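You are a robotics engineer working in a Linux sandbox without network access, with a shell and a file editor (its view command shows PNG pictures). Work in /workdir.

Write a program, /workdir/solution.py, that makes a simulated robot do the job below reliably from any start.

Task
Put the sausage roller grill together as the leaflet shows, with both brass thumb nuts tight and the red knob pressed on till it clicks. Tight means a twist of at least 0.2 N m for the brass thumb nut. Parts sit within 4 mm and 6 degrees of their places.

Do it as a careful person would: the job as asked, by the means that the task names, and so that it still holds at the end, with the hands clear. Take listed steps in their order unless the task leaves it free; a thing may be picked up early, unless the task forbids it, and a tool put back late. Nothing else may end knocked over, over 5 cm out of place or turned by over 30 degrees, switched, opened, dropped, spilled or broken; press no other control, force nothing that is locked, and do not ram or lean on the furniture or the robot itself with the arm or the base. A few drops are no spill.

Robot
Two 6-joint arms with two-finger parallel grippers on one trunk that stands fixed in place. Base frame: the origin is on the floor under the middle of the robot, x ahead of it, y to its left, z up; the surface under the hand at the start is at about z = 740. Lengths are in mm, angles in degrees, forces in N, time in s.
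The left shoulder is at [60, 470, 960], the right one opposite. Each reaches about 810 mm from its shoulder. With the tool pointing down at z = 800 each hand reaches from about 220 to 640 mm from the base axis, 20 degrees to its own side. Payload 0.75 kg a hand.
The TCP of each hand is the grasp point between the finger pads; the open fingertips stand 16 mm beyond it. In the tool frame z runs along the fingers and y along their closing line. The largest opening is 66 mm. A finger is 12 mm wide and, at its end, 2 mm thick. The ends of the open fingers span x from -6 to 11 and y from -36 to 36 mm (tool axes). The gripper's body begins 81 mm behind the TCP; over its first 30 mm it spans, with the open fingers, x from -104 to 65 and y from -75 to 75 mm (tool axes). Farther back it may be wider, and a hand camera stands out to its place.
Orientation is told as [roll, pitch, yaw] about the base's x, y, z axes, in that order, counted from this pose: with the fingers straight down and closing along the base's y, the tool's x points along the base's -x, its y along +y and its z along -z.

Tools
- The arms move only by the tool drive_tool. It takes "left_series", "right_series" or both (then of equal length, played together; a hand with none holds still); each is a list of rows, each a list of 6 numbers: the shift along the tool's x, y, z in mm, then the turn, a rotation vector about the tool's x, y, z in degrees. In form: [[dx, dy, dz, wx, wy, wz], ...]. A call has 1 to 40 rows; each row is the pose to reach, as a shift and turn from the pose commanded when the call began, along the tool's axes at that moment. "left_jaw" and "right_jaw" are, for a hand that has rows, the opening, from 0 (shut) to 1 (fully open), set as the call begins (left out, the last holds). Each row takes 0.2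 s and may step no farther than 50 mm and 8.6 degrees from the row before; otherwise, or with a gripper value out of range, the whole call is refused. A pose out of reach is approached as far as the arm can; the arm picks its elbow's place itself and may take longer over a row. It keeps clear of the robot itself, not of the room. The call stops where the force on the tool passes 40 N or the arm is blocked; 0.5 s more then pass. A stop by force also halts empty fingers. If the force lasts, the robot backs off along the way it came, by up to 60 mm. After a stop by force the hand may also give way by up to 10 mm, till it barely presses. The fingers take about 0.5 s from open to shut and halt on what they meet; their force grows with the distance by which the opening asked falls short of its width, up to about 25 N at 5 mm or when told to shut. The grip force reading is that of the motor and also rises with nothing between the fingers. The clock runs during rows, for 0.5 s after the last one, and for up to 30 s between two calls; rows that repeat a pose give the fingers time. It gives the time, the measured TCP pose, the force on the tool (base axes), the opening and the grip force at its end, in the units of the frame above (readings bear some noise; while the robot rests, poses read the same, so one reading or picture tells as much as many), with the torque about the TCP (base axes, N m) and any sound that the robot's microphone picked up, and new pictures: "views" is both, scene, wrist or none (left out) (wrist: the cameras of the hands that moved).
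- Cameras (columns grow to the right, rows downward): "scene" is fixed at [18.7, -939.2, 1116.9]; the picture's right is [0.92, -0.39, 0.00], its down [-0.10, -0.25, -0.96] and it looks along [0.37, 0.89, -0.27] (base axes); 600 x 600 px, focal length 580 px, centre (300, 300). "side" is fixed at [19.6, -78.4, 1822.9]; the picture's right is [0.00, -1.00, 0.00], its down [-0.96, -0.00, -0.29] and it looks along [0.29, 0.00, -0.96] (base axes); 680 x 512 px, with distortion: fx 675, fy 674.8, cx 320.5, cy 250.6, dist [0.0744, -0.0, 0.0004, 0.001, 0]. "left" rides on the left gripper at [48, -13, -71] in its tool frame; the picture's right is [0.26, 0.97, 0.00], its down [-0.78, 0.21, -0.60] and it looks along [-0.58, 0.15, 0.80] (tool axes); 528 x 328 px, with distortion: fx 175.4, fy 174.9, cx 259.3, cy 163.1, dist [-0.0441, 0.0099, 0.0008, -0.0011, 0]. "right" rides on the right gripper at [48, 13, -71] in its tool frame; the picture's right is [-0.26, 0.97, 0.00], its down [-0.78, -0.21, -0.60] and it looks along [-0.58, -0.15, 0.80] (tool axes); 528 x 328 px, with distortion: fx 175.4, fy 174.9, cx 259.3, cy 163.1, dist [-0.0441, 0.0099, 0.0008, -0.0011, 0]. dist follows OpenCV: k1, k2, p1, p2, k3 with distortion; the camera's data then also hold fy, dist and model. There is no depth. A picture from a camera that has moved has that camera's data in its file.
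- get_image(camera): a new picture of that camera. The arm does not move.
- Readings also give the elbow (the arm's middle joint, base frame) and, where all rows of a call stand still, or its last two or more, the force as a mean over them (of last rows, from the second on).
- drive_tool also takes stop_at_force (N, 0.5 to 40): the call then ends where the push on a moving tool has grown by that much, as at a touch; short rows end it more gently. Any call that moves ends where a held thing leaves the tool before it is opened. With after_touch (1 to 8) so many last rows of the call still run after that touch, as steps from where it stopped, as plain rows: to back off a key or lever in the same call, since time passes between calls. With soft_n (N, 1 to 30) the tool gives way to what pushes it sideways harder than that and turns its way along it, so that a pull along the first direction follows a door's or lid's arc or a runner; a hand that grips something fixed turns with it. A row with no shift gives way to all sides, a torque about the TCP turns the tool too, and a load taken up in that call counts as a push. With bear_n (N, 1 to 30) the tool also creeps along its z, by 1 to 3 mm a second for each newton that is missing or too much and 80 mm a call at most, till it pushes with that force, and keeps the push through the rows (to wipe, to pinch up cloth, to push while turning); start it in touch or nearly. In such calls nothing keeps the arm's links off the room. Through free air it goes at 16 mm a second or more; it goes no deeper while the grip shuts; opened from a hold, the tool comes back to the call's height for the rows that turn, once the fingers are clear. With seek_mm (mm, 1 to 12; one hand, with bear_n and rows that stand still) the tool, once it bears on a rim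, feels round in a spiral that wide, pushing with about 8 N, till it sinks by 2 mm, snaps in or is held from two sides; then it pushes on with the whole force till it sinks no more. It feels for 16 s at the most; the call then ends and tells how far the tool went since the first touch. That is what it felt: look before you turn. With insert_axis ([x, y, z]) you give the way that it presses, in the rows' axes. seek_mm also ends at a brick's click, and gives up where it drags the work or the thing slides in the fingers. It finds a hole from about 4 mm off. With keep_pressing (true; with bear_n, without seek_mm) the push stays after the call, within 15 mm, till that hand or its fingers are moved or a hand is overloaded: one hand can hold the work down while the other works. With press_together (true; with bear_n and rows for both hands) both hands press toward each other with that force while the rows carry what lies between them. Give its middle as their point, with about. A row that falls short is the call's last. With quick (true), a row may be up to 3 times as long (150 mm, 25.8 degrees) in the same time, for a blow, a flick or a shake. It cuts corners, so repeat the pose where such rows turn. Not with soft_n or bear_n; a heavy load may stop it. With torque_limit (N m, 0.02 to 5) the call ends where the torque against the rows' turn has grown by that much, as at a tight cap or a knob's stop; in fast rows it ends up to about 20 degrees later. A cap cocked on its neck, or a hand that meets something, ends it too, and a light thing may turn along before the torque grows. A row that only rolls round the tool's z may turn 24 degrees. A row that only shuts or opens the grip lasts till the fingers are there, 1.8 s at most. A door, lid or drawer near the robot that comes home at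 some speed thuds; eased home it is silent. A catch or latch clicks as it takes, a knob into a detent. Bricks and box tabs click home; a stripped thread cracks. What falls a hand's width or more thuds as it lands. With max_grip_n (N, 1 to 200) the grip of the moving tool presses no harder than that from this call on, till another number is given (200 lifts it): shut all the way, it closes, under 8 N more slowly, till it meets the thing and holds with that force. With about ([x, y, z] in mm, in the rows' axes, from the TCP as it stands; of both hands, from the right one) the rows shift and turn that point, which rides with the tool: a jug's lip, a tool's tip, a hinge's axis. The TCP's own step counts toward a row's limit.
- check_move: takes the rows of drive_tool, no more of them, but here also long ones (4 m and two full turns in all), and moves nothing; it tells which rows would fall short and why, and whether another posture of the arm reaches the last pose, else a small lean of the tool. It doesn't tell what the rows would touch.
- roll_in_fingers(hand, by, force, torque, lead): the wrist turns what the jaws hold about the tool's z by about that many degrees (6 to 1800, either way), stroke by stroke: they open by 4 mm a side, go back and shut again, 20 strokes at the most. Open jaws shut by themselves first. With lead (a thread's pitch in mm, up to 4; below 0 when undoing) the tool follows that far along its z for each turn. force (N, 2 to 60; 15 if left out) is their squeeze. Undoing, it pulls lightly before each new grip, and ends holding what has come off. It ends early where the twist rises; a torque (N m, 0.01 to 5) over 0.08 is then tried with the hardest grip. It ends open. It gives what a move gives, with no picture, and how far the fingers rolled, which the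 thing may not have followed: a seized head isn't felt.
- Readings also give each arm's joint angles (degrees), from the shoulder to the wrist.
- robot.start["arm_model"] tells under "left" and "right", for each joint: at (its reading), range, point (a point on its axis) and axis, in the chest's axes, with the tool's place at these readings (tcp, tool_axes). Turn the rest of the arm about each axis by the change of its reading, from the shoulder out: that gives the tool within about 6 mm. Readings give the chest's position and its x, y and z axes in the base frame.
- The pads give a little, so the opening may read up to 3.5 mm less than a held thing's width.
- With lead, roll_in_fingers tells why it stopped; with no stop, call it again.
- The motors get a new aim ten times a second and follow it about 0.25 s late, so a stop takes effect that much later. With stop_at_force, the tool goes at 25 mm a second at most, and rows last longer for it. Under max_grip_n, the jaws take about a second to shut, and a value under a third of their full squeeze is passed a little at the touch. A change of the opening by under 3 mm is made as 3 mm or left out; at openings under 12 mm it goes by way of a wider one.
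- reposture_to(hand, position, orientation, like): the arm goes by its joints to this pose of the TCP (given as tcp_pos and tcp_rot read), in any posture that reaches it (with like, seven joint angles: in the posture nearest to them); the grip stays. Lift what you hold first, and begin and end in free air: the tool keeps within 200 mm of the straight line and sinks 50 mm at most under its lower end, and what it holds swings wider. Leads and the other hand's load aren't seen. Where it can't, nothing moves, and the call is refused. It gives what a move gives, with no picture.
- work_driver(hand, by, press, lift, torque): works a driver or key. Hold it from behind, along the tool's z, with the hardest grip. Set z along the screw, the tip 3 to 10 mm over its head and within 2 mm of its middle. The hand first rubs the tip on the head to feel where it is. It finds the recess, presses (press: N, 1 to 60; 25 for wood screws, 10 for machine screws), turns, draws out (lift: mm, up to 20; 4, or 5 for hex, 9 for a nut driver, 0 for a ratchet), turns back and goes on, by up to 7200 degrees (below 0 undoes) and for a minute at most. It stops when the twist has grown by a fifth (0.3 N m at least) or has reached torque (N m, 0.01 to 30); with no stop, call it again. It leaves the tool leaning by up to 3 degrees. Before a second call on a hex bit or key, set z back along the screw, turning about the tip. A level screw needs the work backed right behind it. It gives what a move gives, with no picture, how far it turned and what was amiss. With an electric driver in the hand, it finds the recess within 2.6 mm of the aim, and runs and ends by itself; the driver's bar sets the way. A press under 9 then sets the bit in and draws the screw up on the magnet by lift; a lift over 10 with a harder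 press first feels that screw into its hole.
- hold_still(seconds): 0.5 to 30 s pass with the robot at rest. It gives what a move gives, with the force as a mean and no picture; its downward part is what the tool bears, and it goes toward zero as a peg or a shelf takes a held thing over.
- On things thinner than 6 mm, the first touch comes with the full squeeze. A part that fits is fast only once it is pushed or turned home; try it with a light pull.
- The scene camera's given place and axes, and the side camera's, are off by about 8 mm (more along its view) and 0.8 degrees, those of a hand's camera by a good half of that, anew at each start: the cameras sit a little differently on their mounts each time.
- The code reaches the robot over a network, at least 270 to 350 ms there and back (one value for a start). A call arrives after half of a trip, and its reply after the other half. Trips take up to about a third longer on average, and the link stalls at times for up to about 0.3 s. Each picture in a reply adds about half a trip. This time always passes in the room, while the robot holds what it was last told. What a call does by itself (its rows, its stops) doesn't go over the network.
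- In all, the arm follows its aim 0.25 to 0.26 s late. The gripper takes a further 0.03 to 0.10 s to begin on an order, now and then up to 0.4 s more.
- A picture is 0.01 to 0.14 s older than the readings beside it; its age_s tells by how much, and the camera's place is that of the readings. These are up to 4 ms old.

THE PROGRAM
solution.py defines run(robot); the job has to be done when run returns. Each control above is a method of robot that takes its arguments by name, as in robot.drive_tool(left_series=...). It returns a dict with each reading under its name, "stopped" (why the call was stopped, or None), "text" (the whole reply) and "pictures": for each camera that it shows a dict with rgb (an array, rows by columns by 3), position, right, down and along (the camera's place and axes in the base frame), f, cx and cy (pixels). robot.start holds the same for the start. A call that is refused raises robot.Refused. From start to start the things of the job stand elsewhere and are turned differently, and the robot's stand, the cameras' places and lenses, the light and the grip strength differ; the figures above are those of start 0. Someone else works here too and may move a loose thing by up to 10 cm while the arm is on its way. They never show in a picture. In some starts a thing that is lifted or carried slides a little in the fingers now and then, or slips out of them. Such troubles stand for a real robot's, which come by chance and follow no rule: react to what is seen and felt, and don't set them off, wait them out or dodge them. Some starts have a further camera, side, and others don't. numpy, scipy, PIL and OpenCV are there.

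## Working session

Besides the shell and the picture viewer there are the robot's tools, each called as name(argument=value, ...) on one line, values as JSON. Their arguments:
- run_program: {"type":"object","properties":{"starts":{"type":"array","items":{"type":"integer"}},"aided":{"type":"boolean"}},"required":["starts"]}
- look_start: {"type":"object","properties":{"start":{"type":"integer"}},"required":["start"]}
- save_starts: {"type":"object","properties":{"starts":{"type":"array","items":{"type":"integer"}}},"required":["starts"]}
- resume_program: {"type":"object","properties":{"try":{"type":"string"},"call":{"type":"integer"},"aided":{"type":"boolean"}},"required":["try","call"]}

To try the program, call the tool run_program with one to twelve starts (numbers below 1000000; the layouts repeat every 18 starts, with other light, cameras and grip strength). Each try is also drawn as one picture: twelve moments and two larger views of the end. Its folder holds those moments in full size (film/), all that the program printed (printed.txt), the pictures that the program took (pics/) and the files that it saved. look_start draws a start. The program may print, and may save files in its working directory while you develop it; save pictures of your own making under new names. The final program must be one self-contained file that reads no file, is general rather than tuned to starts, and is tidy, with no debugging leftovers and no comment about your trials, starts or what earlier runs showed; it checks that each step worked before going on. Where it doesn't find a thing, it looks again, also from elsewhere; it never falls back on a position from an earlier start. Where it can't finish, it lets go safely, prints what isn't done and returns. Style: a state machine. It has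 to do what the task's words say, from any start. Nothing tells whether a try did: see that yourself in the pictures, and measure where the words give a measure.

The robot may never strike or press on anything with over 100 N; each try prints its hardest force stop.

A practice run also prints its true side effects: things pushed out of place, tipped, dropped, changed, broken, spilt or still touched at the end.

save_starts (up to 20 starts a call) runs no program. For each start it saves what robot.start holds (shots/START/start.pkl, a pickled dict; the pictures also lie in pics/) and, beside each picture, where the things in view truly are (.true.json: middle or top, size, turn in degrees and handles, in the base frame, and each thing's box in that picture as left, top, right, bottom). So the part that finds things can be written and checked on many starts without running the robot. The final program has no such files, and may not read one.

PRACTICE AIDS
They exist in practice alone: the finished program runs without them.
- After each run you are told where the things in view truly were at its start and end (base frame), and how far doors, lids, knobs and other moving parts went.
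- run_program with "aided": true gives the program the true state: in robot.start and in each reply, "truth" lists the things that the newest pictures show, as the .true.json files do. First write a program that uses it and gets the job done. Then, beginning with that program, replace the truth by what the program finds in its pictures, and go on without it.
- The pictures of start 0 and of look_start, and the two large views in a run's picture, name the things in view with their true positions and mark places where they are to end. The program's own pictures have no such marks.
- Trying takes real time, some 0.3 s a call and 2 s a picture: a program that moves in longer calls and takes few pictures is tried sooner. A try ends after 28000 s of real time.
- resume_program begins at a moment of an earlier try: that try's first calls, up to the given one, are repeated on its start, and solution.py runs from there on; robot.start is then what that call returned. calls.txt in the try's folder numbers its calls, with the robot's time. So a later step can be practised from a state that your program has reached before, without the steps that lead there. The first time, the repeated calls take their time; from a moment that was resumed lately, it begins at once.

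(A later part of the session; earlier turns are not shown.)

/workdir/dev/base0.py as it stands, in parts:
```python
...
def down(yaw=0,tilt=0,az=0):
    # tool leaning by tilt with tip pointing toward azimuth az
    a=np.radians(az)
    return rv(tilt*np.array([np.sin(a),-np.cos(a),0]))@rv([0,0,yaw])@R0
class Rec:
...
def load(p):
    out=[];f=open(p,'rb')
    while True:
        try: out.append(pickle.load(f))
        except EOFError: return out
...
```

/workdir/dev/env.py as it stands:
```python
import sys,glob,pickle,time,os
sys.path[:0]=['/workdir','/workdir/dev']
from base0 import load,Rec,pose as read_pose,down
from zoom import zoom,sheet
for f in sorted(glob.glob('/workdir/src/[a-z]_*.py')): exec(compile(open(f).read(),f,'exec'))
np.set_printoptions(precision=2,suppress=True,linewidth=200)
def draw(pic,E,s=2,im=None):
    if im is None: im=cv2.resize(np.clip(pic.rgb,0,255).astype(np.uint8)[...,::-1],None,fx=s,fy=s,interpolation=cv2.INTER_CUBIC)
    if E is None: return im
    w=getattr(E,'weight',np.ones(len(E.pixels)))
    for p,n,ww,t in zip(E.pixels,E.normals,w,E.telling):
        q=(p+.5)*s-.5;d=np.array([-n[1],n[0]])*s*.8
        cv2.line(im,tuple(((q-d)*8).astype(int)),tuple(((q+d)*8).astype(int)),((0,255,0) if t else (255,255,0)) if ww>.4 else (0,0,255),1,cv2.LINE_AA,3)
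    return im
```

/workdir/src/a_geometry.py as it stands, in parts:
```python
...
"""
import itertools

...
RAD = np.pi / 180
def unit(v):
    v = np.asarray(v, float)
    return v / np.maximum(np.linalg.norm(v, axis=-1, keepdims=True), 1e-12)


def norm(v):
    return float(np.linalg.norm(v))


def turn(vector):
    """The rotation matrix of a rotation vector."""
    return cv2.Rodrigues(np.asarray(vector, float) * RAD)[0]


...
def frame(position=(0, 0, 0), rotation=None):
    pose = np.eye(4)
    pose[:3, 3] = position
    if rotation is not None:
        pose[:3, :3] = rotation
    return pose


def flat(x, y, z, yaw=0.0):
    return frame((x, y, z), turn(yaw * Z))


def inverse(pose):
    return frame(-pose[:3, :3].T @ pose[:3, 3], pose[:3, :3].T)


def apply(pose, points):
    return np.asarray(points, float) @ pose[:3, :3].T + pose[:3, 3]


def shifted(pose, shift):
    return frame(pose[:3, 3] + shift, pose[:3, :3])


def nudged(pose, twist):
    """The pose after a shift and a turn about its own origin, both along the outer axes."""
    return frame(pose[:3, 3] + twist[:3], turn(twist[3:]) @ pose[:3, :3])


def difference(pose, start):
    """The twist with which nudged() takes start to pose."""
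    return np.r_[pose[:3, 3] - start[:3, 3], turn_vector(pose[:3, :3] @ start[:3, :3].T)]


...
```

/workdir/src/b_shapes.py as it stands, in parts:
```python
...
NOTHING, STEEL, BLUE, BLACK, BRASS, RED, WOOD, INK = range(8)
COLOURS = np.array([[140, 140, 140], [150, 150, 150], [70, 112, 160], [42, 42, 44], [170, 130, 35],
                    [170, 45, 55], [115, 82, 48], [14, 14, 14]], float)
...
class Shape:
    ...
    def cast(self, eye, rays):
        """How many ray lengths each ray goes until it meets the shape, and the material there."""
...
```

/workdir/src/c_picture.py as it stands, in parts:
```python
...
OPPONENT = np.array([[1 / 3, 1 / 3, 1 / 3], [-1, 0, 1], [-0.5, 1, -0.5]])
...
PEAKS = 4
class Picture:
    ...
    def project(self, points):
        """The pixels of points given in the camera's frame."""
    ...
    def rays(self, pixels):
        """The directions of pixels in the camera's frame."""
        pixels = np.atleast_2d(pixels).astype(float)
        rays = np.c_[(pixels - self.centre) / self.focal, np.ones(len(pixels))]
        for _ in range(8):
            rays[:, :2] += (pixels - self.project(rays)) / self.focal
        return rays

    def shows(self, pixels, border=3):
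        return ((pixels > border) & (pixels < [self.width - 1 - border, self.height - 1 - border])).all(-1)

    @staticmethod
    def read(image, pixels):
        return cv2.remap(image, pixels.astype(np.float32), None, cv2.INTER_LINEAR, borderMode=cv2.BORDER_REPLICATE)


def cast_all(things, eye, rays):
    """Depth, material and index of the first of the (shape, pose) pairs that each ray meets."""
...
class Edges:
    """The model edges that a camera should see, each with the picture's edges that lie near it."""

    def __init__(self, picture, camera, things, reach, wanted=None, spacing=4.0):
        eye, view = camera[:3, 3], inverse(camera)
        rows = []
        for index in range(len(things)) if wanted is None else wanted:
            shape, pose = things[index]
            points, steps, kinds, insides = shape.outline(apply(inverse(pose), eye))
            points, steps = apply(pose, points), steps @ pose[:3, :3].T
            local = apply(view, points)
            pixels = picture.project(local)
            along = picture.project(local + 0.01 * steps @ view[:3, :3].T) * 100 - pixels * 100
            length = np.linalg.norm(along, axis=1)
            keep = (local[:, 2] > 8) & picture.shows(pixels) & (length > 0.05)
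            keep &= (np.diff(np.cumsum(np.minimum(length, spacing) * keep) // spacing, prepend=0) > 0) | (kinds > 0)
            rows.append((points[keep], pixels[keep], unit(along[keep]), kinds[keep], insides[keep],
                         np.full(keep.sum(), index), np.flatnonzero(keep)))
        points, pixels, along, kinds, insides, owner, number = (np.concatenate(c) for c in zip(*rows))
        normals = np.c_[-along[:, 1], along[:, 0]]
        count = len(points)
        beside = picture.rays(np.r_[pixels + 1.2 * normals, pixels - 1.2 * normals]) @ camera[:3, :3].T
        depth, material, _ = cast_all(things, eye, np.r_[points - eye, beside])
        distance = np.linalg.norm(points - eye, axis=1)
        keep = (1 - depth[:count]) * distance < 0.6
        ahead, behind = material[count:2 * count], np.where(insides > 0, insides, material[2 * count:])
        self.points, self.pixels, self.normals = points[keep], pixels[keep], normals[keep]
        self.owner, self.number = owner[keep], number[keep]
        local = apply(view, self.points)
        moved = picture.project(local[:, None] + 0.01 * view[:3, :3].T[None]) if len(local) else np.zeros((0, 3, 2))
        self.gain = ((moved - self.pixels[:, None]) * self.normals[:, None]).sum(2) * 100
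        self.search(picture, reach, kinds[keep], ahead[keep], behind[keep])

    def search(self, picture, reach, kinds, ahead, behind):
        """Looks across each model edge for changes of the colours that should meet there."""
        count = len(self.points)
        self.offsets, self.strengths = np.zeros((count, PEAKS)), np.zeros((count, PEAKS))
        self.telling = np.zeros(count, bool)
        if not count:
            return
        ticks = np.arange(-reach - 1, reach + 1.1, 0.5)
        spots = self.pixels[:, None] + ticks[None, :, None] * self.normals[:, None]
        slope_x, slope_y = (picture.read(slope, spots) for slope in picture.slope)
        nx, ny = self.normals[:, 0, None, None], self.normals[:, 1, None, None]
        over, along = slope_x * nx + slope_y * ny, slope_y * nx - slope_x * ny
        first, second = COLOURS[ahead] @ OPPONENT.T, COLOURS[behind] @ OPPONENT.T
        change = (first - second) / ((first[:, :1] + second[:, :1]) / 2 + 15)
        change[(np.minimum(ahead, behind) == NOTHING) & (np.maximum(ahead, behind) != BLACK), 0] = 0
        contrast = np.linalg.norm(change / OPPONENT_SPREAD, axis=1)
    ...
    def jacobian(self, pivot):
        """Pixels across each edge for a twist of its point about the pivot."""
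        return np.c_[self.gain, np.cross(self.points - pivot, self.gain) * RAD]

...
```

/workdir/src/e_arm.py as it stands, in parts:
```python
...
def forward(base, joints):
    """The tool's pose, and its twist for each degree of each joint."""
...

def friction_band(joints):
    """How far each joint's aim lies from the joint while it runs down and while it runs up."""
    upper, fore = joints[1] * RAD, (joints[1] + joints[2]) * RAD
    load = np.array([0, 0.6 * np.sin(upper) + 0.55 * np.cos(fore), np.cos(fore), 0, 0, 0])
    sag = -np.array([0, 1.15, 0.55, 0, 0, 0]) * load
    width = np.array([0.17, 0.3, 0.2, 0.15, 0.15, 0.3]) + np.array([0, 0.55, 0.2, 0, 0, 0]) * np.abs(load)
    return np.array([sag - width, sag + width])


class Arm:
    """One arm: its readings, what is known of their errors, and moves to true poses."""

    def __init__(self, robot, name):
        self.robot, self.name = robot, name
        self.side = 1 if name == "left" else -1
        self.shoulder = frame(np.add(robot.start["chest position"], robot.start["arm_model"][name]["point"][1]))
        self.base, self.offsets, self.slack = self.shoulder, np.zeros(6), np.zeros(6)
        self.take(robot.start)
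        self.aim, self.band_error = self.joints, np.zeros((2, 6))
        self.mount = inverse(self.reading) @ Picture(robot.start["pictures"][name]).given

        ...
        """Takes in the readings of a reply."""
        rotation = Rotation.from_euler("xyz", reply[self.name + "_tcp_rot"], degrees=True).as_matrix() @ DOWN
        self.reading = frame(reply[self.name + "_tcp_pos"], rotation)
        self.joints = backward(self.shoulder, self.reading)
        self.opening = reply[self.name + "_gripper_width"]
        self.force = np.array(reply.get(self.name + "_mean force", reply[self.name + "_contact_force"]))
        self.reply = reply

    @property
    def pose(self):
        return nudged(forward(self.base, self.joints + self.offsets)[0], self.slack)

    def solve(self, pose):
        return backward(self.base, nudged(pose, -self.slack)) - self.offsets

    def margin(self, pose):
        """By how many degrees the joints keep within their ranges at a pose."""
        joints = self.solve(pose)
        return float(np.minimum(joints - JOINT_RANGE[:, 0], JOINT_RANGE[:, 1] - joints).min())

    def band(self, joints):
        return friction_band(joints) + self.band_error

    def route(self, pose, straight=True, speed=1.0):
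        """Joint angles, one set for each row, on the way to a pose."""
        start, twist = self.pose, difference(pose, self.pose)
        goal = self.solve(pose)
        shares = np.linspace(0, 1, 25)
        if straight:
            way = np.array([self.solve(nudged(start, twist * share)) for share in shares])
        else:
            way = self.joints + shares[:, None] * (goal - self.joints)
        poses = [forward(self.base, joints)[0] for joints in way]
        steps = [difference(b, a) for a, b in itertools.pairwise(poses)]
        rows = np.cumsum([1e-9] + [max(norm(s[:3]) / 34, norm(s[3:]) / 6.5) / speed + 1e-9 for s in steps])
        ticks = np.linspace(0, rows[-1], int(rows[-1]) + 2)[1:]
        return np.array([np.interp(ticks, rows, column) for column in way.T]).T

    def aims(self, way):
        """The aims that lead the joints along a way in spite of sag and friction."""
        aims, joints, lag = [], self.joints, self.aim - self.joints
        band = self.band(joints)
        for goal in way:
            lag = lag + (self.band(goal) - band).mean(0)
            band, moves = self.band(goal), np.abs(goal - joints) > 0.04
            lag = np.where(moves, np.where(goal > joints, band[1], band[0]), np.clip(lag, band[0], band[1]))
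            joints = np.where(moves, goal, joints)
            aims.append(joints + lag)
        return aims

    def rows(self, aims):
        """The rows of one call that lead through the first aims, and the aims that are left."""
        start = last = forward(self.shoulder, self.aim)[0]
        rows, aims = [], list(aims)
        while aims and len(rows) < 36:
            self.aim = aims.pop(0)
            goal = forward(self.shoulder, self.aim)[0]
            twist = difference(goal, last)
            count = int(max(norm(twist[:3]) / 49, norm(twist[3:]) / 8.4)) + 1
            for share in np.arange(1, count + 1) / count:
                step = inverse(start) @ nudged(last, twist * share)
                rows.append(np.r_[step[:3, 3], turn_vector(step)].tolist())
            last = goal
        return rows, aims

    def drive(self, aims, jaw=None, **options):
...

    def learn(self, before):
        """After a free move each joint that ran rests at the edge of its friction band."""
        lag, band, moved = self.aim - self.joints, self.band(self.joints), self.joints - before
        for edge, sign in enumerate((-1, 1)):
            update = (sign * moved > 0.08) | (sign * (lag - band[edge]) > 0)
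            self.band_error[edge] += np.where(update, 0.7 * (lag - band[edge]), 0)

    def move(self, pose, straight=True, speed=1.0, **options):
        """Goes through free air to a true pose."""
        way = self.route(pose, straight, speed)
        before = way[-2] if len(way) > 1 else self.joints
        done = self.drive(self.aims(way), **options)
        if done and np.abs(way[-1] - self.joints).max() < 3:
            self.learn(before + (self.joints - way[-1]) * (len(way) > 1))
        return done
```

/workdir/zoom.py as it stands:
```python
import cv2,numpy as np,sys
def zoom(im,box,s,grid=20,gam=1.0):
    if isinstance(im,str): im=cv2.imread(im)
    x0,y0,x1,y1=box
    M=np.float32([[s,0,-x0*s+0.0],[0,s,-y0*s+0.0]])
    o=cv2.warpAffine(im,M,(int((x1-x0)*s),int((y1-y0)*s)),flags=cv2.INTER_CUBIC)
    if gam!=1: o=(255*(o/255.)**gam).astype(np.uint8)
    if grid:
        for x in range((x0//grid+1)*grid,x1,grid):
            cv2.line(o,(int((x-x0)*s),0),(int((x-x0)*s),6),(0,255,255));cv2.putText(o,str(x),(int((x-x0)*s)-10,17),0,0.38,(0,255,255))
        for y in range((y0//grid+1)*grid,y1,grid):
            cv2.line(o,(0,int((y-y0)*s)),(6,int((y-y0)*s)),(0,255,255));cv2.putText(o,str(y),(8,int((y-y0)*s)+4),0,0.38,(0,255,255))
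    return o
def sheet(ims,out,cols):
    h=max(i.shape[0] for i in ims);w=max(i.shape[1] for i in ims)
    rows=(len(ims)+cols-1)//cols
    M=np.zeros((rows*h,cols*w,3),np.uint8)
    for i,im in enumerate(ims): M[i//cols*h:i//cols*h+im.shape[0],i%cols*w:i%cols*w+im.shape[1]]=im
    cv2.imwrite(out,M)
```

```bash
cd /workdir/dev; python3 - <<'E'
from env import *
L=pickle.load(open('../runs/007_start6/log2.pkl','rb'))
for k,j,b,q,aim,e,F,M,g in L[20:50]:
    print(k,j,'mv',q-b if j else q.round(),'lag',aim-q,'err',q-g,e[:3].round(1))
E
```

```text
2 0 mv [ 46.  34. -26.  -1.  82.  36.] lag [ 0.17  0.4  -0.37 -0.49  0.13 -0.02] err [ 0.27 -0.09 -0.31 -0.52  0.03  0.12] [0.5 1.1 2.4]
2 1 mv [ 0.01  0.03  0.41 -0.07 -0.03 -0.08] lag [-0.25  0.43  0.07  0.05  0.15 -0.02] err [ 0.28 -0.06  0.1  -0.59  0.01  0.03] [-0.5 -0.2 -0. ]
2 2 mv [-0.21  0.06 -0.27  0.14  0.23  0.07] lag [-0.24  0.42 -0.3   0.32 -0.08 -0.08] err [ 0.07 -0.   -0.16 -0.45  0.24  0.1 ] [ 0.6 -0.8  0.9]
2 3 mv [-0.1   0.01 -0.02  0.59 -0.05 -0.28] lag [-0.18  0.41  0.28  0.05 -0.45  0.12] err [-0.03  0.01 -0.18  0.14  0.2  -0.18] [-0.1  0.2  0.9]
2 4 mv [-0.07  0.01  0.31 -0.61 -0.63  0.82] lag [-0.12  0.39  0.1  -0.18  0.04  0.15] err [-0.1   0.02  0.13 -0.46 -0.43  0.64] [ 2.4 -1.  -0.8]
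2 5 mv [ 0.05  0.58  1.33  0.55 -1.69 -0.74] lag [ 0.3   0.32  0.79  0.01 -0.59  0.16] err [-0.05  0.09 -0.65  0.08  0.5  -0.1 ] [0.9 0.7 2.6]
2 6 mv [ 0.1  -0.14  0.63 -0.37 -0.47  0.27] lag [ 0.23 -1.22  0.61 -0.04 -0.46  0.17] err [ 0.05 -0.05 -0.02 -0.28  0.02  0.18] [ 0.4 -0.4  0.5]
2 7 mv [-0.18  0.15  0.    0.4   0.06 -0.15] lag [-0.07  0.25  0.6  -0.09 -0.51  0.11] err [-0.12  0.1  -0.01  0.12  0.08  0.02] [ 0.3 -0.6 -0.7]
2 8 mv [ 0.07  0.4   1.73  0.07 -2.54 -0.05] lag [ 0.31  0.42  0.82 -0.31 -0.58  0.17] err [-0.06 -0.13 -0.21  0.19  0.09 -0.03] [0.4 0.6 2.2]
2 9 mv [ 0.18 -1.22 -3.43 -0.26  4.47  0.23] lag [ 0.17 -1.02 -0.74 -0.18  0.63 -0.06] err [ 0.12 -0.22  0.39 -0.08 -0.61  0.2 ] [-0.2  0.8 -0.2]
3 0 mv [18. -2. 18.  9. 65. 44.] lag [ 0.17 -0.58  0.45 -0.55 -0.44  0.52] err [-0.27  0.13  0.31  0.49 -0.12 -0.31] [-0.8 -0.2 -2.1]
3 1 mv [ 0.06 -0.11 -0.3  -0.21  0.38  0.29] lag [ 0.5  -0.55 -0.61 -0.74  0.18  0.45] err [-0.21  0.01  0.01  0.28  0.27 -0.02] [-0.7 -0.4 -0.1]
3 2 mv [ 0.   -0.16 -0.11 -0.03 -0.61 -0.29] lag [ 0.64 -0.39 -0.49 -0.91 -0.13  0.74] err [-0.21 -0.14 -0.11  0.25 -0.34 -0.31] [1.8 0.2 1.7]
3 3 mv [ 0.21  0.07  0.69 -0.31  0.21  0.24] lag [ 0.57  0.67 -0.04 -0.78  0.4   0.72] err [ 0.01 -0.07  0.58 -0.06 -0.14 -0.07] [-2.2 -0.9 -2.8]
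3 4 mv [-0.01  0.2  -0.3   0.43  0.37  0.02] lag [ 0.59  0.52 -0.8  -0.77  0.12  0.75] err [-0.01  0.13  0.28  0.38  0.23 -0.05] [-2.3  0.5 -2.2]
3 5 mv [ 0.    0.7   1.87  0.04 -3.26 -0.82] lag [ 0.58  0.6   0.15 -0.99 -0.2   0.87] err [-0.01 -0.04 -0.01  0.19 -0.04 -0.36] [-0.   0.6  0.4]
3 6 mv [ 0.08  0.09  0.05 -0.42 -0.1   0.31] lag [ 0.5   0.54  0.1  -0.71 -0.09  0.88] err [ 0.08  0.05  0.04 -0.22 -0.14 -0.05] [ 0.3 -0.2 -0.5]
3 7 mv [ 0.04 -0.08 -0.01  0.12  0.07  0.63] lag [-0.03 -0.41 -0.74 -0.55  0.26  0.28] err [ 0.12 -0.03  0.03 -0.11 -0.07  0.58] [-0.1  0.3 -0. ]
3 8 mv [-0.17  0.99  2.01  0.38 -2.86 -0.83] lag [ 0.05  0.63  0.14 -0.59 -0.23  0.13] err [-0.05 -0.08  0.01  0.01  0.1   0.3 ] [-0.3 -0.3  0.3]
3 9 mv [ 0.21 -1.97 -3.95 -0.53  5.51  0.9 ] lag [ 0.36 -0.27 -0.99 -0.74  0.64  0.31] err [ 0.16 -0.14  0.25 -0.03 -0.4   0.14] [-0.2  0.7 -0.4]
4 0 mv [ 10.  19.  -6.   0.  78. -71.] lag [ 0.2   0.52 -0.7  -1.21  0.19  0.35] err [-0.2  -0.04 -0.23  0.45  0.33 -0.13] [-0.1  0.2  1.5]
4 1 mv [ 0.17  0.14  0.17 -0.58 -0.43 -0.01] lag [ 0.56  0.41  0.18 -0.94 -0.1   0.49] err [-0.03  0.09 -0.06 -0.13 -0.1  -0.13] [ 0.8 -0.5 -0.3]
4 2 mv [ 0.01  0.01 -0.03  0.33  0.34 -0.06] lag [ 0.54 -0.8   0.26 -0.79  0.05  0.64] err [-0.02  0.11 -0.09  0.2   0.24 -0.19] [-0.4  0.5 -0.2]
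4 3 mv [ 0.03 -0.01  0.17 -0.1  -0.13  0.05] lag [ 0.51 -0.87  0.16 -1.08 -0.24  0.73] err [ 0.01  0.1   0.07  0.1   0.11 -0.15] [-0.7  0.3 -1. ]
4 4 mv [-0.04 -0.08 -0.25 -0.26 -0.11  0.01] lag [ 0.55 -0.86 -0.59 -0.88 -0.21  0.82] err [-0.04  0.02 -0.18 -0.16 -0.   -0.13] [ 1.  -0.6  0.8]
4 5 mv [ 0.03  0.63  2.22  0.19 -2.92  0.08] lag [ 0.52  0.46  0.18 -0.76 -0.01  0.83] err [-0.01 -0.03  0.    0.03 -0.2  -0.05] [0.7 0.2 0.2]
4 6 mv [0.05 0.17 0.11 0.   0.04 0.04] lag [ 0.48  0.29  0.07 -0.76  0.29  0.81] err [ 0.04  0.14  0.12  0.03 -0.16 -0.  ] [-0.   0.4 -1.5]
4 7 mv [ 0.01 -0.07 -0.08  0.03  0.25  0.  ] lag [ 0.47 -0.92 -0.67 -0.8   0.15  0.81] err [ 0.05  0.07  0.03  0.07  0.09 -0.  ] [-0.5  0.5 -0.6]
4 8 mv [-0.01  0.48  2.03 -0.24 -2.85  0.35] lag [ 0.11  0.6  -0.06 -0.77 -0.01  0.46] err [ 0.03 -0.26  0.16 -0.17 -0.06  0.35] [-0.5 -0.4  1. ]
4 9 mv [-0.15 -1.08 -4.05  0.07  5.32 -0.18] lag [ 0.27 -1.04 -0.72 -0.65  0.34  0.13] err [-0.12  0.14  0.05 -0.1  -0.16  0.17] [ 0.6 -1.  -1.2]
```

```bash
cd /workdir; cat > solution.py <<'E'
import sys;sys.path.insert(0,'/workdir/dev')
from env import *
def run(robot):
    rng=np.random.default_rng(1);log={}
    A=Arm(robot,'right')
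    amp=np.array([.5,1.8,1.2,.7,.7,.9])
    S={'direct':[0],'direct+hold':[0,0,0,0],'dither1':[1,-.8,.65,-.5,.35,-.2,.1,0],'dither2':np.repeat([1,-.8,.65,-.5,.35,-.2,0],2),'ditherbig':np.array([1,-.85,.7,-.58,.46,-.36,.27,-.19,.12,-.06,0])*1.8,'one':[-1.5,-1.5,-1,-.5,0],'oneslow':[-1.5,-1.5,-1.25,-1,-.75,-.5,-.25,0],'onefast':[-1.5,-1.5,0],'oneveryslow':[-1.5,-1.5,-1.2,-.9,-.7,-.5,-.4,-.3,-.2,-.1,0,0]}
    T=frame([470,-230,950],down(30));A.move(T,False);q0=A.aim.copy();J=forward(A.base,q0)[1]
    for name,seq in S.items():
        R=[]
        for k in range(14):
            g=q0+rng.uniform(-1,1,6)*[.4,.5,.5,.8,.8,1]
            A.drive([g+amp*s for s in seq]);R.append(A.joints-g)
        R=np.array(R);print(name,R.mean(0),R.std(0),(R@J.T).std(0));log[name]=R
    pickle.dump(log,open('log2.pkl','wb'))
E
```

```text
(no output)
```

run_program(starts=[6])

```text
start 6: the program ran to its end; ended at 309 s after 127 calls; force stops 0; side effects: none; picture: runs/008_start6/film.png
truly, at the start (base frame, mm): roller grill body middle [468.0, -72.0, 818.0], turned -90.0 degrees; grease pan middle [498.0, -295.0, 762.0], turned -90.0 degrees; steel roller middle [345.0, 215.0, 774.0], turned -90.0 degrees; steel roller middle [403.0, 215.0, 774.0], turned -90.0 degrees; steel roller middle [461.0, 215.0, 774.0], turned -90.0 degrees; steel roller middle [519.0, 215.0, 774.0], turned -90.0 degrees; steel roller middle [577.0, 215.0, 774.0], turned -90.0 degrees; black keeper bar middle [500.0, -412.0, 757.0], turned -90.0 degrees; black keeper bar middle [500.0, -462.0, 757.0], turned -90.0 degrees; brass thumb nut middle [322.0, -138.0, 760.0], turned -174.0 degrees; brass thumb nut middle [341.0, -343.0, 760.0], turned -19.0 degrees; red heat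 knob middle [345.0, -438.0, 763.0], turned 130.0 degrees; blue prep board middle [460.0, -60.0, 746.0], turned -90.0 degrees; roller cradle middle [460.0, 215.0, 764.0], turned -90.0 degrees
truly, at the end (base frame, mm): roller grill body middle [468.0, -72.0, 818.0], turned -90.0 degrees; grease pan middle [498.0, -295.0, 762.0], turned -90.0 degrees; steel roller middle [345.0, 215.0, 774.0], turned -90.0 degrees; steel roller middle [403.0, 215.0, 774.0], turned -90.0 degrees; steel roller middle [461.0, 215.0, 774.0], turned -90.0 degrees; steel roller middle [519.0, 215.0, 774.0], turned -90.0 degrees; steel roller middle [577.0, 215.0, 774.0], turned -90.0 degrees; black keeper bar middle [500.0, -412.0, 757.0], turned -90.0 degrees; black keeper bar middle [500.0, -462.0, 757.0], turned -90.0 degrees; brass thumb nut middle [322.0, -138.0, 760.0], turned -174.0 degrees; brass thumb nut middle [341.0, -343.0, 760.0], turned -19.0 degrees; red heat knob middle [345.0, -438.0, 763.0], turned 130.0 degrees; blue prep board middle [460.0, -60.0, 746.0], turned -90.0 degrees; roller cradle middle [460.0, 215.0, 764.0], turned -90.0 degrees; roller grill leaflet middle [766.0, 19.0, 873.0], turned -93.0 degrees
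direct [-0.05 -0.08  0.12  0.42 -0.15 -0.17] [0.17 0.32 0.21 0.25 0.21 0.16] [1.06 1.46 2.11 0.24 0.22 0.23]
direct+hold [-0.11  0.03  0.11  0.46 -0.01 -0.25] [0.14 0.24 0.26 0.14 0.22 0.2 ] [1.34 1.01 2.84 0.25 0.41 0.21]
dither1 [-0.08  0.68 -0.05  0.48  0.05 -0.16] [0.09 0.14 0.17 0.09 0.16 0.1 ] [0.64 0.72 1.35 0.11 0.18 0.12]
dither2 [-0.17  0.56 -0.12  0.43 -0.04 -0.37] [0.09 0.17 0.23 0.07 0.2  0.1 ] [0.87 0.65 1.39 0.09 0.11 0.12]
ditherbig [-0.18  0.15  0.01  0.46  0.1  -0.27] [0.09 0.17 0.14 0.08 0.18 0.11] [0.65 0.78 1.22 0.1  0.1  0.12]
one [-0.32 -0.43 -0.48  0.29 -0.03 -0.45] [0.1  0.2  0.28 0.12 0.21 0.15] [0.71 0.75 0.66 0.14 0.11 0.1 ]
oneslow [-0.29 -0.53 -0.28  0.34 -0.1  -0.44] [0.1  0.13 0.22 0.14 0.16 0.14] [0.53 0.49 0.7  0.12 0.11 0.11]
onefast [-0.23 -0.64 -0.04  0.26 -0.38 -0.35] [0.11 0.22 0.34 0.17 0.17 0.17] [1.07 0.85 0.8  0.15 0.11 0.09]
oneveryslow [-0.29 -0.53 -0.1   0.47 -0.09 -0.41] [0.04 0.15 0.13 0.07 0.16 0.15] [0.42 0.53 0.88 0.13 0.19 0.14]
```

```bash
cd /workdir; python3 - <<'E'
s=open('src/e_arm.py').read()
a=s.index('def friction_band');b=s.index('class Arm')
s=s[:a]+'''def lag(joints, lean):
    """How far each joint's aim lies from the joint: its sag, and its friction, which opposes the way it leans."""
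    upper, fore = joints[1] * RAD, (joints[1] + joints[2]) * RAD
    load = np.array([0, 0.6 * np.sin(upper) + 0.55 * np.cos(fore), np.cos(fore), 0, 0, 0])
    friction = np.array([0.16, 0.3, 0.15, 0.1, 0.1, 0.22]) + np.array([0, 0.5, 0.2, 0, 0, 0]) * np.abs(load)
    return lean * friction - np.array([0, 1.15, 0.55, 0, 0, 0]) * load


'''+s[b:]
s=s.replace("        self.aim, self.band_error = self.joints, np.zeros((2, 6))\n","        self.lean, self.aim = np.zeros(6), self.joints\n")
a=s.index('    def band(self');b=s.index('    def route')
s=s[:a]+s[b:]
a=s.index('    def aims(self');b=s.index('    def rows')
s=s[:a]+'''    def aims(self, way):
        """The aims that lead the joints along a way in spite of sag and friction."""
        aims, joints = [], self.joints
        self.aim = joints + lag(joints, self.lean)
        for goal in way:
            moves = np.abs(goal - joints) > 0.03
            self.lean, joints = np.where(moves, np.sign(goal - joints), self.lean), np.where(moves, goal, joints)
            aims.append(joints + lag(joints, self.lean))
        return aims

'''+s[b:]
a=s.index('    def learn(self')
s=s[:a]+'''    def move(self, pose, straight=True, speed=1.0, **options):
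        """Goes to a true pose, and tells whether nothing stopped it."""
        return self.drive(self.aims(self.route(pose, straight, speed)), **options)

    def settle(self, pose, point=(0, 0, 0), within=0.6, tries=6):
        """Corrects what a move has left, so that a point that rides with the tool is at its place."""
        for _ in range(tries):
            here = self.pose
            miss, askew = apply(pose, point) - apply(here, point), norm(difference(pose, here)[3:]) > 0.6
            if norm(miss * [1, 1, 0.5]) < within and not askew:
                return True
            rates = forward(self.base, self.joints + self.offsets)[1]
            rates = rates[:3] + np.cross(rates[3:].T * RAD, here[:3, :3] @ point).T
            step = self.solve(pose) - self.joints if askew else np.r_[np.linalg.solve(rates[:, :3], miss), 0, 0, 0]
            self.drive(self.aims(self.joints + step * np.array([[0.5], [1]])))
        return False
'''
open('src/e_arm.py','w').write(s)
E
cat > solution.py <<'E'
import sys;sys.path.insert(0,'/workdir/dev')
from env import *
def run(robot):
    rng=np.random.default_rng(1);log=[]
    A=Arm(robot,'right')
    for k in range(14):
        while True:
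            T=frame([rng.uniform(280,600),rng.uniform(-450,-50),rng.uniform(960,1000)],down(rng.uniform(-90,130),rng.uniform(0,25)*(k%2),rng.uniform(0,60)))
            if A.margin(T)>5: break
        for j,dz in enumerate((0,0,0,0,0,-15,-15,-15,-30,0)):
            G=shifted(T,[0,0,dz]);b=A.joints
            if j in (0,5,8,9): A.move(G,straight=j>0,speed=1 if j==0 else .12)
            else: A.settle(G,tries=1,within=.5)
            log.append((k,j,b,A.joints,A.aim,difference(A.pose,G),A.force,A.reply['right_ft_torque'],A.solve(G)))
    pickle.dump(log,open('log2.pkl','wb'))
    E=np.array([l[5] for l in log]).reshape(14,10,6);print(np.c_[np.sqrt((E**2).mean(0)),E[...,2].mean(0)])
E
```

```text
(no output)
```

run_program(starts=[15])

```text
start 15: the program ran to its end; ended at 238 s after 135 calls; force stops 0; side effects: none; picture: runs/009_start15/film.png
truly, at the start (base frame, mm): roller grill body middle [470.0, -111.0, 818.0], turned -90.0 degrees; grease pan middle [498.0, -345.0, 762.0], turned -90.0 degrees; steel roller middle [345.0, 165.0, 774.0], turned -90.0 degrees; steel roller middle [403.0, 165.0, 774.0], turned -90.0 degrees; steel roller middle [461.0, 165.0, 774.0], turned -90.0 degrees; steel roller middle [519.0, 165.0, 774.0], turned -90.0 degrees; steel roller middle [577.0, 165.0, 774.0], turned -90.0 degrees; black keeper bar middle [500.0, -462.0, 757.0], turned -90.0 degrees; black keeper bar middle [500.0, -512.0, 757.0], turned -90.0 degrees; brass thumb nut middle [306.0, -206.0, 760.0], turned -54.0 degrees; brass thumb nut middle [339.0, -498.0, 760.0], turned -157.0 degrees; red heat knob middle [320.0, -426.0, 763.0], turned -163.0 degrees; roller cradle middle [460.0, 165.0, 764.0], turned -90.0 degrees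; blue prep board middle [460.0, -110.0, 746.0], turned -90.0 degrees
truly, at the end (base frame, mm): roller grill body middle [470.0, -111.0, 818.0], turned -90.0 degrees; grease pan middle [498.0, -345.0, 762.0], turned -90.0 degrees; steel roller middle [345.0, 165.0, 774.0], turned -90.0 degrees; steel roller middle [403.0, 165.0, 774.0], turned -90.0 degrees; steel roller middle [461.0, 165.0, 774.0], turned -90.0 degrees; steel roller middle [519.0, 165.0, 774.0], turned -90.0 degrees; steel roller middle [577.0, 165.0, 774.0], turned -90.0 degrees; black keeper bar middle [500.0, -462.0, 757.0], turned -90.0 degrees; black keeper bar middle [500.0, -512.0, 757.0], turned -90.0 degrees; brass thumb nut middle [306.0, -206.0, 760.0], turned -54.0 degrees; brass thumb nut middle [339.0, -498.0, 760.0], turned -157.0 degrees; red heat knob middle [320.0, -426.0, 763.0], turned -163.0 degrees; roller cradle middle [460.0, 165.0, 764.0], turned -90.0 degrees; blue prep board middle [460.0, -110.0, 746.0], turned -90.0 degrees; roller grill leaflet middle [741.0, -72.0, 873.0], turned -88.0 degrees
[[ 1.28  1.06  2.65  0.24  0.32  0.22  0.9 ]
 [ 1.    0.75  2.47  0.2   0.4   0.33 -0.28]
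 [ 0.96  0.65  2.04  0.26  0.29  0.29 -0.85]
 [ 0.57  0.62  0.94  0.16  0.23  0.37  0.03]
 [ 0.64  0.55  0.96  0.22  0.27  0.36  0.34]
 [ 0.97  0.46  1.72  0.12  0.22  0.39  0.9 ]
 [ 0.6   0.58  1.72  0.1   0.29  0.37 -1.04]
 [ 0.46  0.78  0.92  0.14  0.2   0.37 -0.19]
 [ 0.59  0.9   1.34  0.15  0.2   0.31  0.85]
 [ 0.58  0.86  1.81  0.17  0.25  0.26 -1.5 ]]
```

```bash
cd /workdir
python3 - <<'E'
s=open('src/c_picture.py').read()
s=s.replace("def __init__(self, picture, camera, things, reach, wanted=None, spacing=4.0):","def __init__(self, picture, camera, things, wanted, spacing=4.0):")
s=s.replace("for index in range(len(things)) if wanted is None else wanted:","for index in wanted:")
s=s.replace("        self.search(picture, reach, kinds[keep], ahead[keep], behind[keep])\n","        self.kinds, self.ahead, self.behind = kinds[keep], ahead[keep], behind[keep]\n")
s=s.replace("def search(self, picture, reach, kinds, ahead, behind):","def search(self, picture, reach):")
s=s.replace('''        count = len(self.points)
        self.offsets, self.strengths = np.zeros((count, PEAKS)), np.zeros((count, PEAKS))
        self.telling = np.zeros(count, bool)
        if not count:
            return
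''','''        kinds, ahead, behind = self.kinds, self.ahead, self.behind
''')
s=s.replace('''    @staticmethod
    def read(image''','''    def materials(self):
        """For each pixel and material, how well they agree, from 0 to 1."""
        level, blue, green = np.moveaxis(self.opponent, 2, 0)
        hue = np.stack([blue, green], -1) / (level[..., None] + 15)
        on_board = hue[..., 0] > 0.45
        board_level = np.median(level[on_board]) if on_board.sum() > 500 else 0.8 * np.median(level)
        wanted = COLOURS @ OPPONENT.T
        away = (((hue[..., None, :] - wanted[:, 1:] / (wanted[:, :1] + 15)) / [0.25, 0.1]) ** 2).sum(-1)
        dark = np.clip(np.log(0.55 * board_level / (level + 1)) / 0.05, -6, 6)
        away[..., STEEL] += np.maximum(dark, 0)
        away[..., BLACK] += np.maximum(-dark, 0)
        away[..., [NOTHING, INK]] = np.inf
        fit = np.exp(away.min(-1, keepdims=True) - away)
        return (fit / fit.sum(-1, keepdims=True)).astype(np.float32)

    @staticmethod
    def read(image''')
open('src/c_picture.py','w').write(s)
s=open('src/b_shapes.py').read()
s+='''
    def probes(self, inset):
        """Spots on the top just inside the outline and spots just outside it: x, y, z, material, sign."""
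        half = np.abs(self.points[:, :2]).max(0) + inset + 8
        grid = np.stack(np.meshgrid(*(np.arange(-h, h, 2.0) for h in half), indexing="ij"), -1)
        eye = 1e5 * Z
        depth, material = self.cast(eye, unit(np.c_[grid.reshape(-1, 2), np.zeros(grid.size // 2)] - eye))
        material, height = material.reshape(grid.shape[:2]), np.maximum(1e5 - depth, -20).reshape(grid.shape[:2])
        main = np.bincount(material[material > 0]).argmax()
        inward, outward = (2 * cv2.distanceTransform(m.astype(np.uint8), cv2.DIST_L2, 3)
                           for m in (material > 0, material == 0))
        nearby = cv2.dilate(height, np.ones((inset + 5, inset + 5)))
        groups = [(np.abs(inward - inset - 2) <= 2) & (material == main), (inward >= inset) & (material != main)]
        groups = [np.c_[grid[g], height[g], material[g], np.ones(g.sum())] for g in groups]
        ring = np.abs(outward - inset - 3) <= 2
        groups.append(np.c_[grid[ring], nearby[ring], np.tile([main, -1], (ring.sum(), 1))])
        shuffle = np.random.default_rng(0).permutation
        return np.concatenate([shuffle(group)[:count] for group, count in zip(groups, (50, 16, 40))])
'''
open('src/b_shapes.py','w').write(s)
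s=open('src/e_arm.py').read()
s=s.replace('''    def solve(self, pose):''','''    @property
    def camera(self):
        return self.pose @ self.mount

    def outfit(self, pose=None, opening=None):
        """The shapes and poses of the fingers and the gripper's body."""
        pose, opening = self.pose if pose is None else pose, self.opening if opening is None else opening
        return [(finger, pose @ frame(side * opening / 2 * Y)) for finger, side in zip(FINGERS, (-1, 1))] + [(HAND, pose)]

    def solve(self, pose):''')
s=s.replace("        self.lean, self.aim = np.zeros(6), self.joints\n","        self.lean, self.aim = np.zeros(6), self.joints\n        self.picture, self.seen_from = None, self.reading\n")
open('src/e_arm.py','w').write(s)
E
cat > src/f_world.py <<'E'


# ---------------------------------------------------------------- what is known of the world

JOINT_DOUBT = [1.2, 0.8, 0.8, 3.5, 2.5, 3.0]
BASE_DOUBT = [4.0, 4.0, 2.5, 0.5, 0.5, 0.3]
SLACK_DOUBT = np.array([0.7, 0.7, 0.6, 0.25, 0.25, 0.15])
MOUNT_DOUBT = [3.0, 3.0, 3.0, 0.3, 0.3, 0.3]
CHART_ORIGIN, CHART_CELLS, CELL = np.array([160.0, -720.0]), (160, 350), 4.0
# For each kind: height of its origin, inset of its probes, the yaws to try and the yaws that look alike.
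SEARCH = {"board": (BOARD_TOP, 14, range(-90, 90, 2), (0,)),
          "body": (BOARD_TOP, 6, range(-90, 90, 4), (0, 90, 180, 270)),
          "pan": (BOARD_TOP, 4, range(-180, 180, 4), (0,)),
          "cradle": (BOARD_TOP, 2, range(-90, 90, 2), (0,)),
          "roller": (BOARD_TOP + CRADLE_HEIGHT, 3, range(-90, 90, 4), (0,)),
          "bar": (BOARD_TOP, 3, range(-90, 90, 3), (0,)),
          "nut": (BOARD_TOP, 3, (0,), (0,)),
          "knob": (BOARD_TOP, 3, (0,), (0,))}


def resting(shift, yaw):
    """The doubt about a thing that lies flat."""
    return np.array([shift, shift, 0.3, 0.15, 0.15, yaw])


def carried(basis, start, end):
    """A twist about the point start, told about the point end."""
    return np.r_[basis[:3] + np.cross(basis[3:].T * RAD, end - start).T, basis[3:]]


class Thing:
    """A part, whose pose is kept in the frame of whatever holds it: an arm, another part or the room."""

    def __init__(self, kind, slot):
        self.kind, self.shape, self.slot = kind, SHAPES[kind], slot
        self.local, self.holder, self.known = np.eye(4), None, False
        self.agreement, self.seen = 0.0, 0

    @property
    def pose(self):
        return self.local if self.holder is None else self.holder.pose @ self.local

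    @property
    def position(self):
        return self.pose[:3, 3]


class World:
    """A Kalman filter over the arms' errors and the parts' poses, fed with edges in the hands' pictures."""

    def __init__(self, arms, kinds):
        self.arms = arms
        for index, arm in enumerate(arms):
            arm.slot = 24 * index
        self.things = [Thing(kind, 24 * len(arms) + 6 * index) for index, kind in enumerate(kinds)]
        doubts = np.r_[np.tile(np.r_[JOINT_DOUBT, BASE_DOUBT, SLACK_DOUBT, MOUNT_DOUBT], len(arms)), np.ones(6 * len(kinds))]
        self.covariance = np.diag(doubts ** 2)
        self.probes = {kind: SHAPES[kind].probes(SEARCH[kind][1]) for kind in set(kinds)}

    def all(self, kind):
        return [thing for thing in self.things if thing.kind == kind]

    def known(self):
        return [thing for thing in self.things if thing.known]

    def basis(self, item):
        """The twist of a part or a tool, about its origin, for each number of the state."""
        basis = np.zeros((6, len(self.covariance)))
        if isinstance(item, Arm):
            pose, rates = forward(item.base, item.joints + item.offsets)
            basis[:, item.slot:item.slot + 18] = np.c_[rates, carried(np.eye(6), item.base[:3, 3], pose[:3, 3]), np.eye(6)]
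        elif item is not None:
            holder = np.eye(4) if item.holder is None else item.holder.pose
            basis = carried(self.basis(item.holder), holder[:3, 3], item.position)
            basis[:, item.slot:item.slot + 6] = np.kron(np.eye(2), holder[:3, :3])
        return basis

    def correct(self, step):
        for arm in self.arms:
            offsets, base, slack, mount = step[arm.slot:arm.slot + 24].reshape(4, 6)
            arm.offsets, arm.slack = arm.offsets + offsets, arm.slack + slack
            arm.base, arm.mount = nudged(arm.base, base), nudged(arm.mount, mount)
        for thing in self.things:
            thing.local = nudged(thing.local, step[thing.slot:thing.slot + 6])

    def snapshot(self):
        return self.covariance.copy(), [(item, dict(vars(item))) for item in (*self.arms, *self.things)]

    def restore(self, snapshot):
        self.covariance = snapshot[0].copy()
        for item, values in snapshot[1]:
            vars(item).update(values)

    def put(self, thing, pose, doubt, holder=None):
        """Starts afresh with a part's pose, given in the frame of its holder."""
        span = slice(thing.slot, thing.slot + 6)
        self.covariance[span], self.covariance[:, span] = 0, 0
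        thing.local, thing.holder, thing.known = pose, holder, True
        self.loosen(thing, doubt)

    def loosen(self, thing, doubt):
        """Allows for a part having moved, along the axes of its holder."""
        span = slice(thing.slot, thing.slot + 6)
        self.covariance[span, span] += np.diag(np.square(doubt))

    def attach(self, thing, holder):
        """From now on the part moves with another holder."""
        pose, outer = thing.pose, np.eye(4) if holder is None else holder.pose
        relative = self.basis(thing) - carried(self.basis(holder), outer[:3, 3], pose[:3, 3])
        change = np.eye(len(self.covariance))
        change[thing.slot:thing.slot + 6] = np.kron(np.eye(2), outer[:3, :3].T) @ relative
        self.covariance = change @ self.covariance @ change.T
        thing.local, thing.holder = inverse(outer) @ pose, holder

    def age(self, arm):
        """What the joint offsets do not explain fades as the arm moves on."""
        moved = difference(arm.reading, arm.seen_from)
        keep = 0.9 * np.exp(-norm(moved[:3]) / 200 - norm(moved[3:]) / 120)
        span = slice(arm.slot + 12, arm.slot + 18)
        self.covariance[span] *= keep
        self.covariance[:, span] *= keep
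        self.covariance[span, span] += np.diag(SLACK_DOUBT ** 2 * (1 - keep ** 2))
        arm.slack, arm.seen_from = arm.slack * keep, arm.reading

    def scenery(self):
        """Shape, pose and owner of all that may be in view."""
        return ([(thing.shape, thing.pose, thing) for thing in self.known()]
                + [(shape, pose, arm) for arm in self.arms for shape, pose in arm.outfit()])

    def edges(self, arm, group):
        """The edges of some parts or fingers in the arm's picture, and how they shift with the state."""
        scene = [entry for entry in self.scenery() if entry[0] is not HAND or entry[2] is not arm]
        wanted = [i for i, (shape, _, owner) in enumerate(scene) if owner in group and shape is not HAND]
        edges = Edges(arm.picture, arm.camera, [entry[:2] for entry in scene], wanted)
        eye = carried(self.basis(arm), arm.pose[:3, 3], arm.camera[:3, 3])
        eye[:, arm.slot + 18:arm.slot + 24] = np.kron(np.eye(2), arm.pose[:3, :3])
        rates = -edges.jacobian(arm.camera[:3, 3]) @ eye
        for index in np.unique(edges.owner):
            owner, rows = scene[index][2], edges.owner == index
            rates[rows] += edges.jacobian(owner.pose[:3, 3])[rows] @ self.basis(owner)
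        edges.owners = np.array([entry[2] for entry in scene], object)[edges.owner]
        return edges, rates

    def match(self, arm, group, needed=0.3):
        """Fits a group to the arm's picture. Gives the fit's merit, or None and changes nothing."""
        before = self.snapshot()
        values, vectors = np.linalg.eigh(self.covariance)
        root = vectors * np.sqrt(np.maximum(values, 1e-10))
        moved, reach = np.zeros(len(root)), None
        for thing in group:
            thing.seen, thing.agreement = 0, 0.0
        while True:
            edges, rates = self.edges(arm, group)
            if len(rates) < 8:
                self.restore(before)
                return None
            rates = rates @ root
            first = reach is None
            reach = np.clip(2.5 * np.percentile(np.linalg.norm(rates, axis=1), 85) + 2, 4, 36) if first else max(4, reach / 3)
            strength, ways = np.linalg.eigh(rates.T @ rates / len(rates))
            ways = ways[:, strength > min(strength[-1] / 2, (0.4 if reach > 4 else 0.02) ** 2)]
            edges.search(arm.picture, reach)
            step, gained = edges.solve(rates @ ways, -moved @ ways, np.eye(ways.shape[1]), np.geomspace(reach / 3.5, 0.8, 8),
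                                       starts=int(min(120, reach ** 2 / 4)) if first and reach > 4 else 1)
            moved += ways @ step
            self.correct(root @ ways @ step)
            if reach <= 4:
                break
        worth = np.where(edges.telling, 1.0, 0.25)
        report = [(item, worth[edges.owners == item].sum(), (worth * edges.weight)[edges.owners == item].sum()) for item in group]
        fits = (worth @ edges.weight) / worth.sum() >= needed
        if fits:
            spread = root @ ways
            self.covariance -= spread @ (np.eye(len(gained)) - np.linalg.inv(np.eye(len(gained)) + gained)) @ spread.T
        else:
            self.restore(before)
        for item, seen, agreed in report:
            item.seen, item.agreement = seen, agreed / max(seen, 1e-6)
        self.last_edges = edges
        return worth @ (edges.weight - 0.4) - moved @ moved if fits else None

    def observe(self, arm, doubtful=()):
        """Works in the arm's newest picture: first the parts at rest, then one by one those in doubt."""
        self.age(arm)
        if not any(thing.holder is arm for thing in self.things):
            self.match(arm, [arm])
        settled = [thing for thing in self.known() if thing not in doubtful]
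        for group in [settled] * bool(settled) + [[thing] for thing in doubtful]:
            self.match(arm, group)

    def candidates(self, arm, thing, count):
        """The places where the colours in the arm's picture suit a part best, as (x, y, yaw)."""
        picture, camera = arm.picture, arm.camera
        height, _, yaws, _ = SEARCH[thing.kind]
        coarse = np.stack(np.meshgrid(np.arange(2, picture.width, 4), np.arange(2, picture.height, 4)), -1)
        others = [(shape, pose) for shape, pose, owner in self.scenery()
                  if owner is not thing and shape is not SHAPES["board"] and shape is not HAND]
        hidden = cast_all(others, camera[:3, 3], picture.rays(coarse.reshape(-1, 2)) @ camera[:3, :3].T)[2] >= 0
        hidden = cv2.resize(hidden.reshape(coarse.shape[:2]).astype(np.float32), (picture.width, picture.height))
        votes = (2 * picture.materials() - 1) * (1 - hidden[..., None])
        cells = CHART_ORIGIN + CELL * np.indices(CHART_CELLS).reshape(2, -1).T
        pad = int(np.linalg.norm(self.probes[thing.kind][:, :2], axis=1).max() / CELL) + 2

        @functools.cache
        def chart(material, z):
            local = apply(inverse(camera), np.c_[cells, np.full(len(cells), z)])
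            pixels = picture.project(local)
            layer = picture.read(votes[..., material], pixels.reshape(*CHART_CELLS, 2))
            return np.pad(layer * (picture.shows(pixels) & (local[:, 2] > 0)).reshape(CHART_CELLS), pad)

        @functools.cache
        def evidence(material, z, sign):
            return chart(material, z) if sign > 0 else -np.minimum(chart(material, z), chart(material, BOARD_TOP))

        probes, scores = self.probes[thing.kind], np.zeros((len(yaws), *CHART_CELLS), np.float32)
        for score, yaw in zip(scores, yaws):
            corners = np.rint(probes[:, :3] @ turn(yaw * Z).T / CELL).astype(int) + pad
            for (i, j, _), (_, _, z, material, sign) in zip(corners, probes):
                layer = evidence(int(material), height + 6 * round(z / 6), sign)
                score += layer[i:i + CHART_CELLS[0], j:j + CHART_CELLS[1]] / len(probes)
        best, found = scores.max(0), []
        for _ in range(count):
            i, j = np.unravel_index(cv2.blur(best, (3, 3)).argmax(), CHART_CELLS)
            found.append((float(best[i, j]), *(CHART_ORIGIN + CELL * np.array([i, j])), yaws[scores[:, i, j].argmax()]))
            best[max(i - 5, 0):i + 6, max(j - 5, 0):j + 6] = -1
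        return found

    def find(self, arm, thing):
        """Looks for a part anywhere in the arm's picture."""
        thing.known = False
        before, best = self.snapshot(), (0, None)
        height, inset, _, alike = SEARCH[thing.kind]
        found = self.candidates(arm, thing, 3)
        for (score, x, y, yaw), extra in itertools.product(found, alike):
            if score > max(0.3, found[0][0] - 0.1):
                self.put(thing, flat(x, y, height, yaw + extra), resting(3 + inset, 3.0))
                merit = self.match(arm, [thing], needed=0.45)
                if merit is not None and merit > best[0]:
                    best = merit, self.snapshot()
                self.restore(before)
        self.restore(best[1] or before)
        return thing.known
E
sed -i 's/^import itertools/import functools\nimport itertools/' src/a_geometry.py
cat > solution.py <<'E'
import sys;sys.path.insert(0,'/workdir/dev')
from env import *
def run(robot):
    robot=Rec(robot)
    L,R=Arm(robot,'left'),Arm(robot,'right')
    for A,p,yaw,tilt in [(L,(370,330,1020),0,-25),(R,(400,-330,1020),0,-25),(R,(380,-110,1020),0,-20),(R,(400,-420,960),0,-25),(L,(370,130,1020),0,-20),(L,(370,300,960),0,-25)]:
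        T=frame(p,down(yaw,tilt));print(A.margin(T),end=' ')
        A.move(T,False,views='wrist')
E
```

```text
(no output)
```

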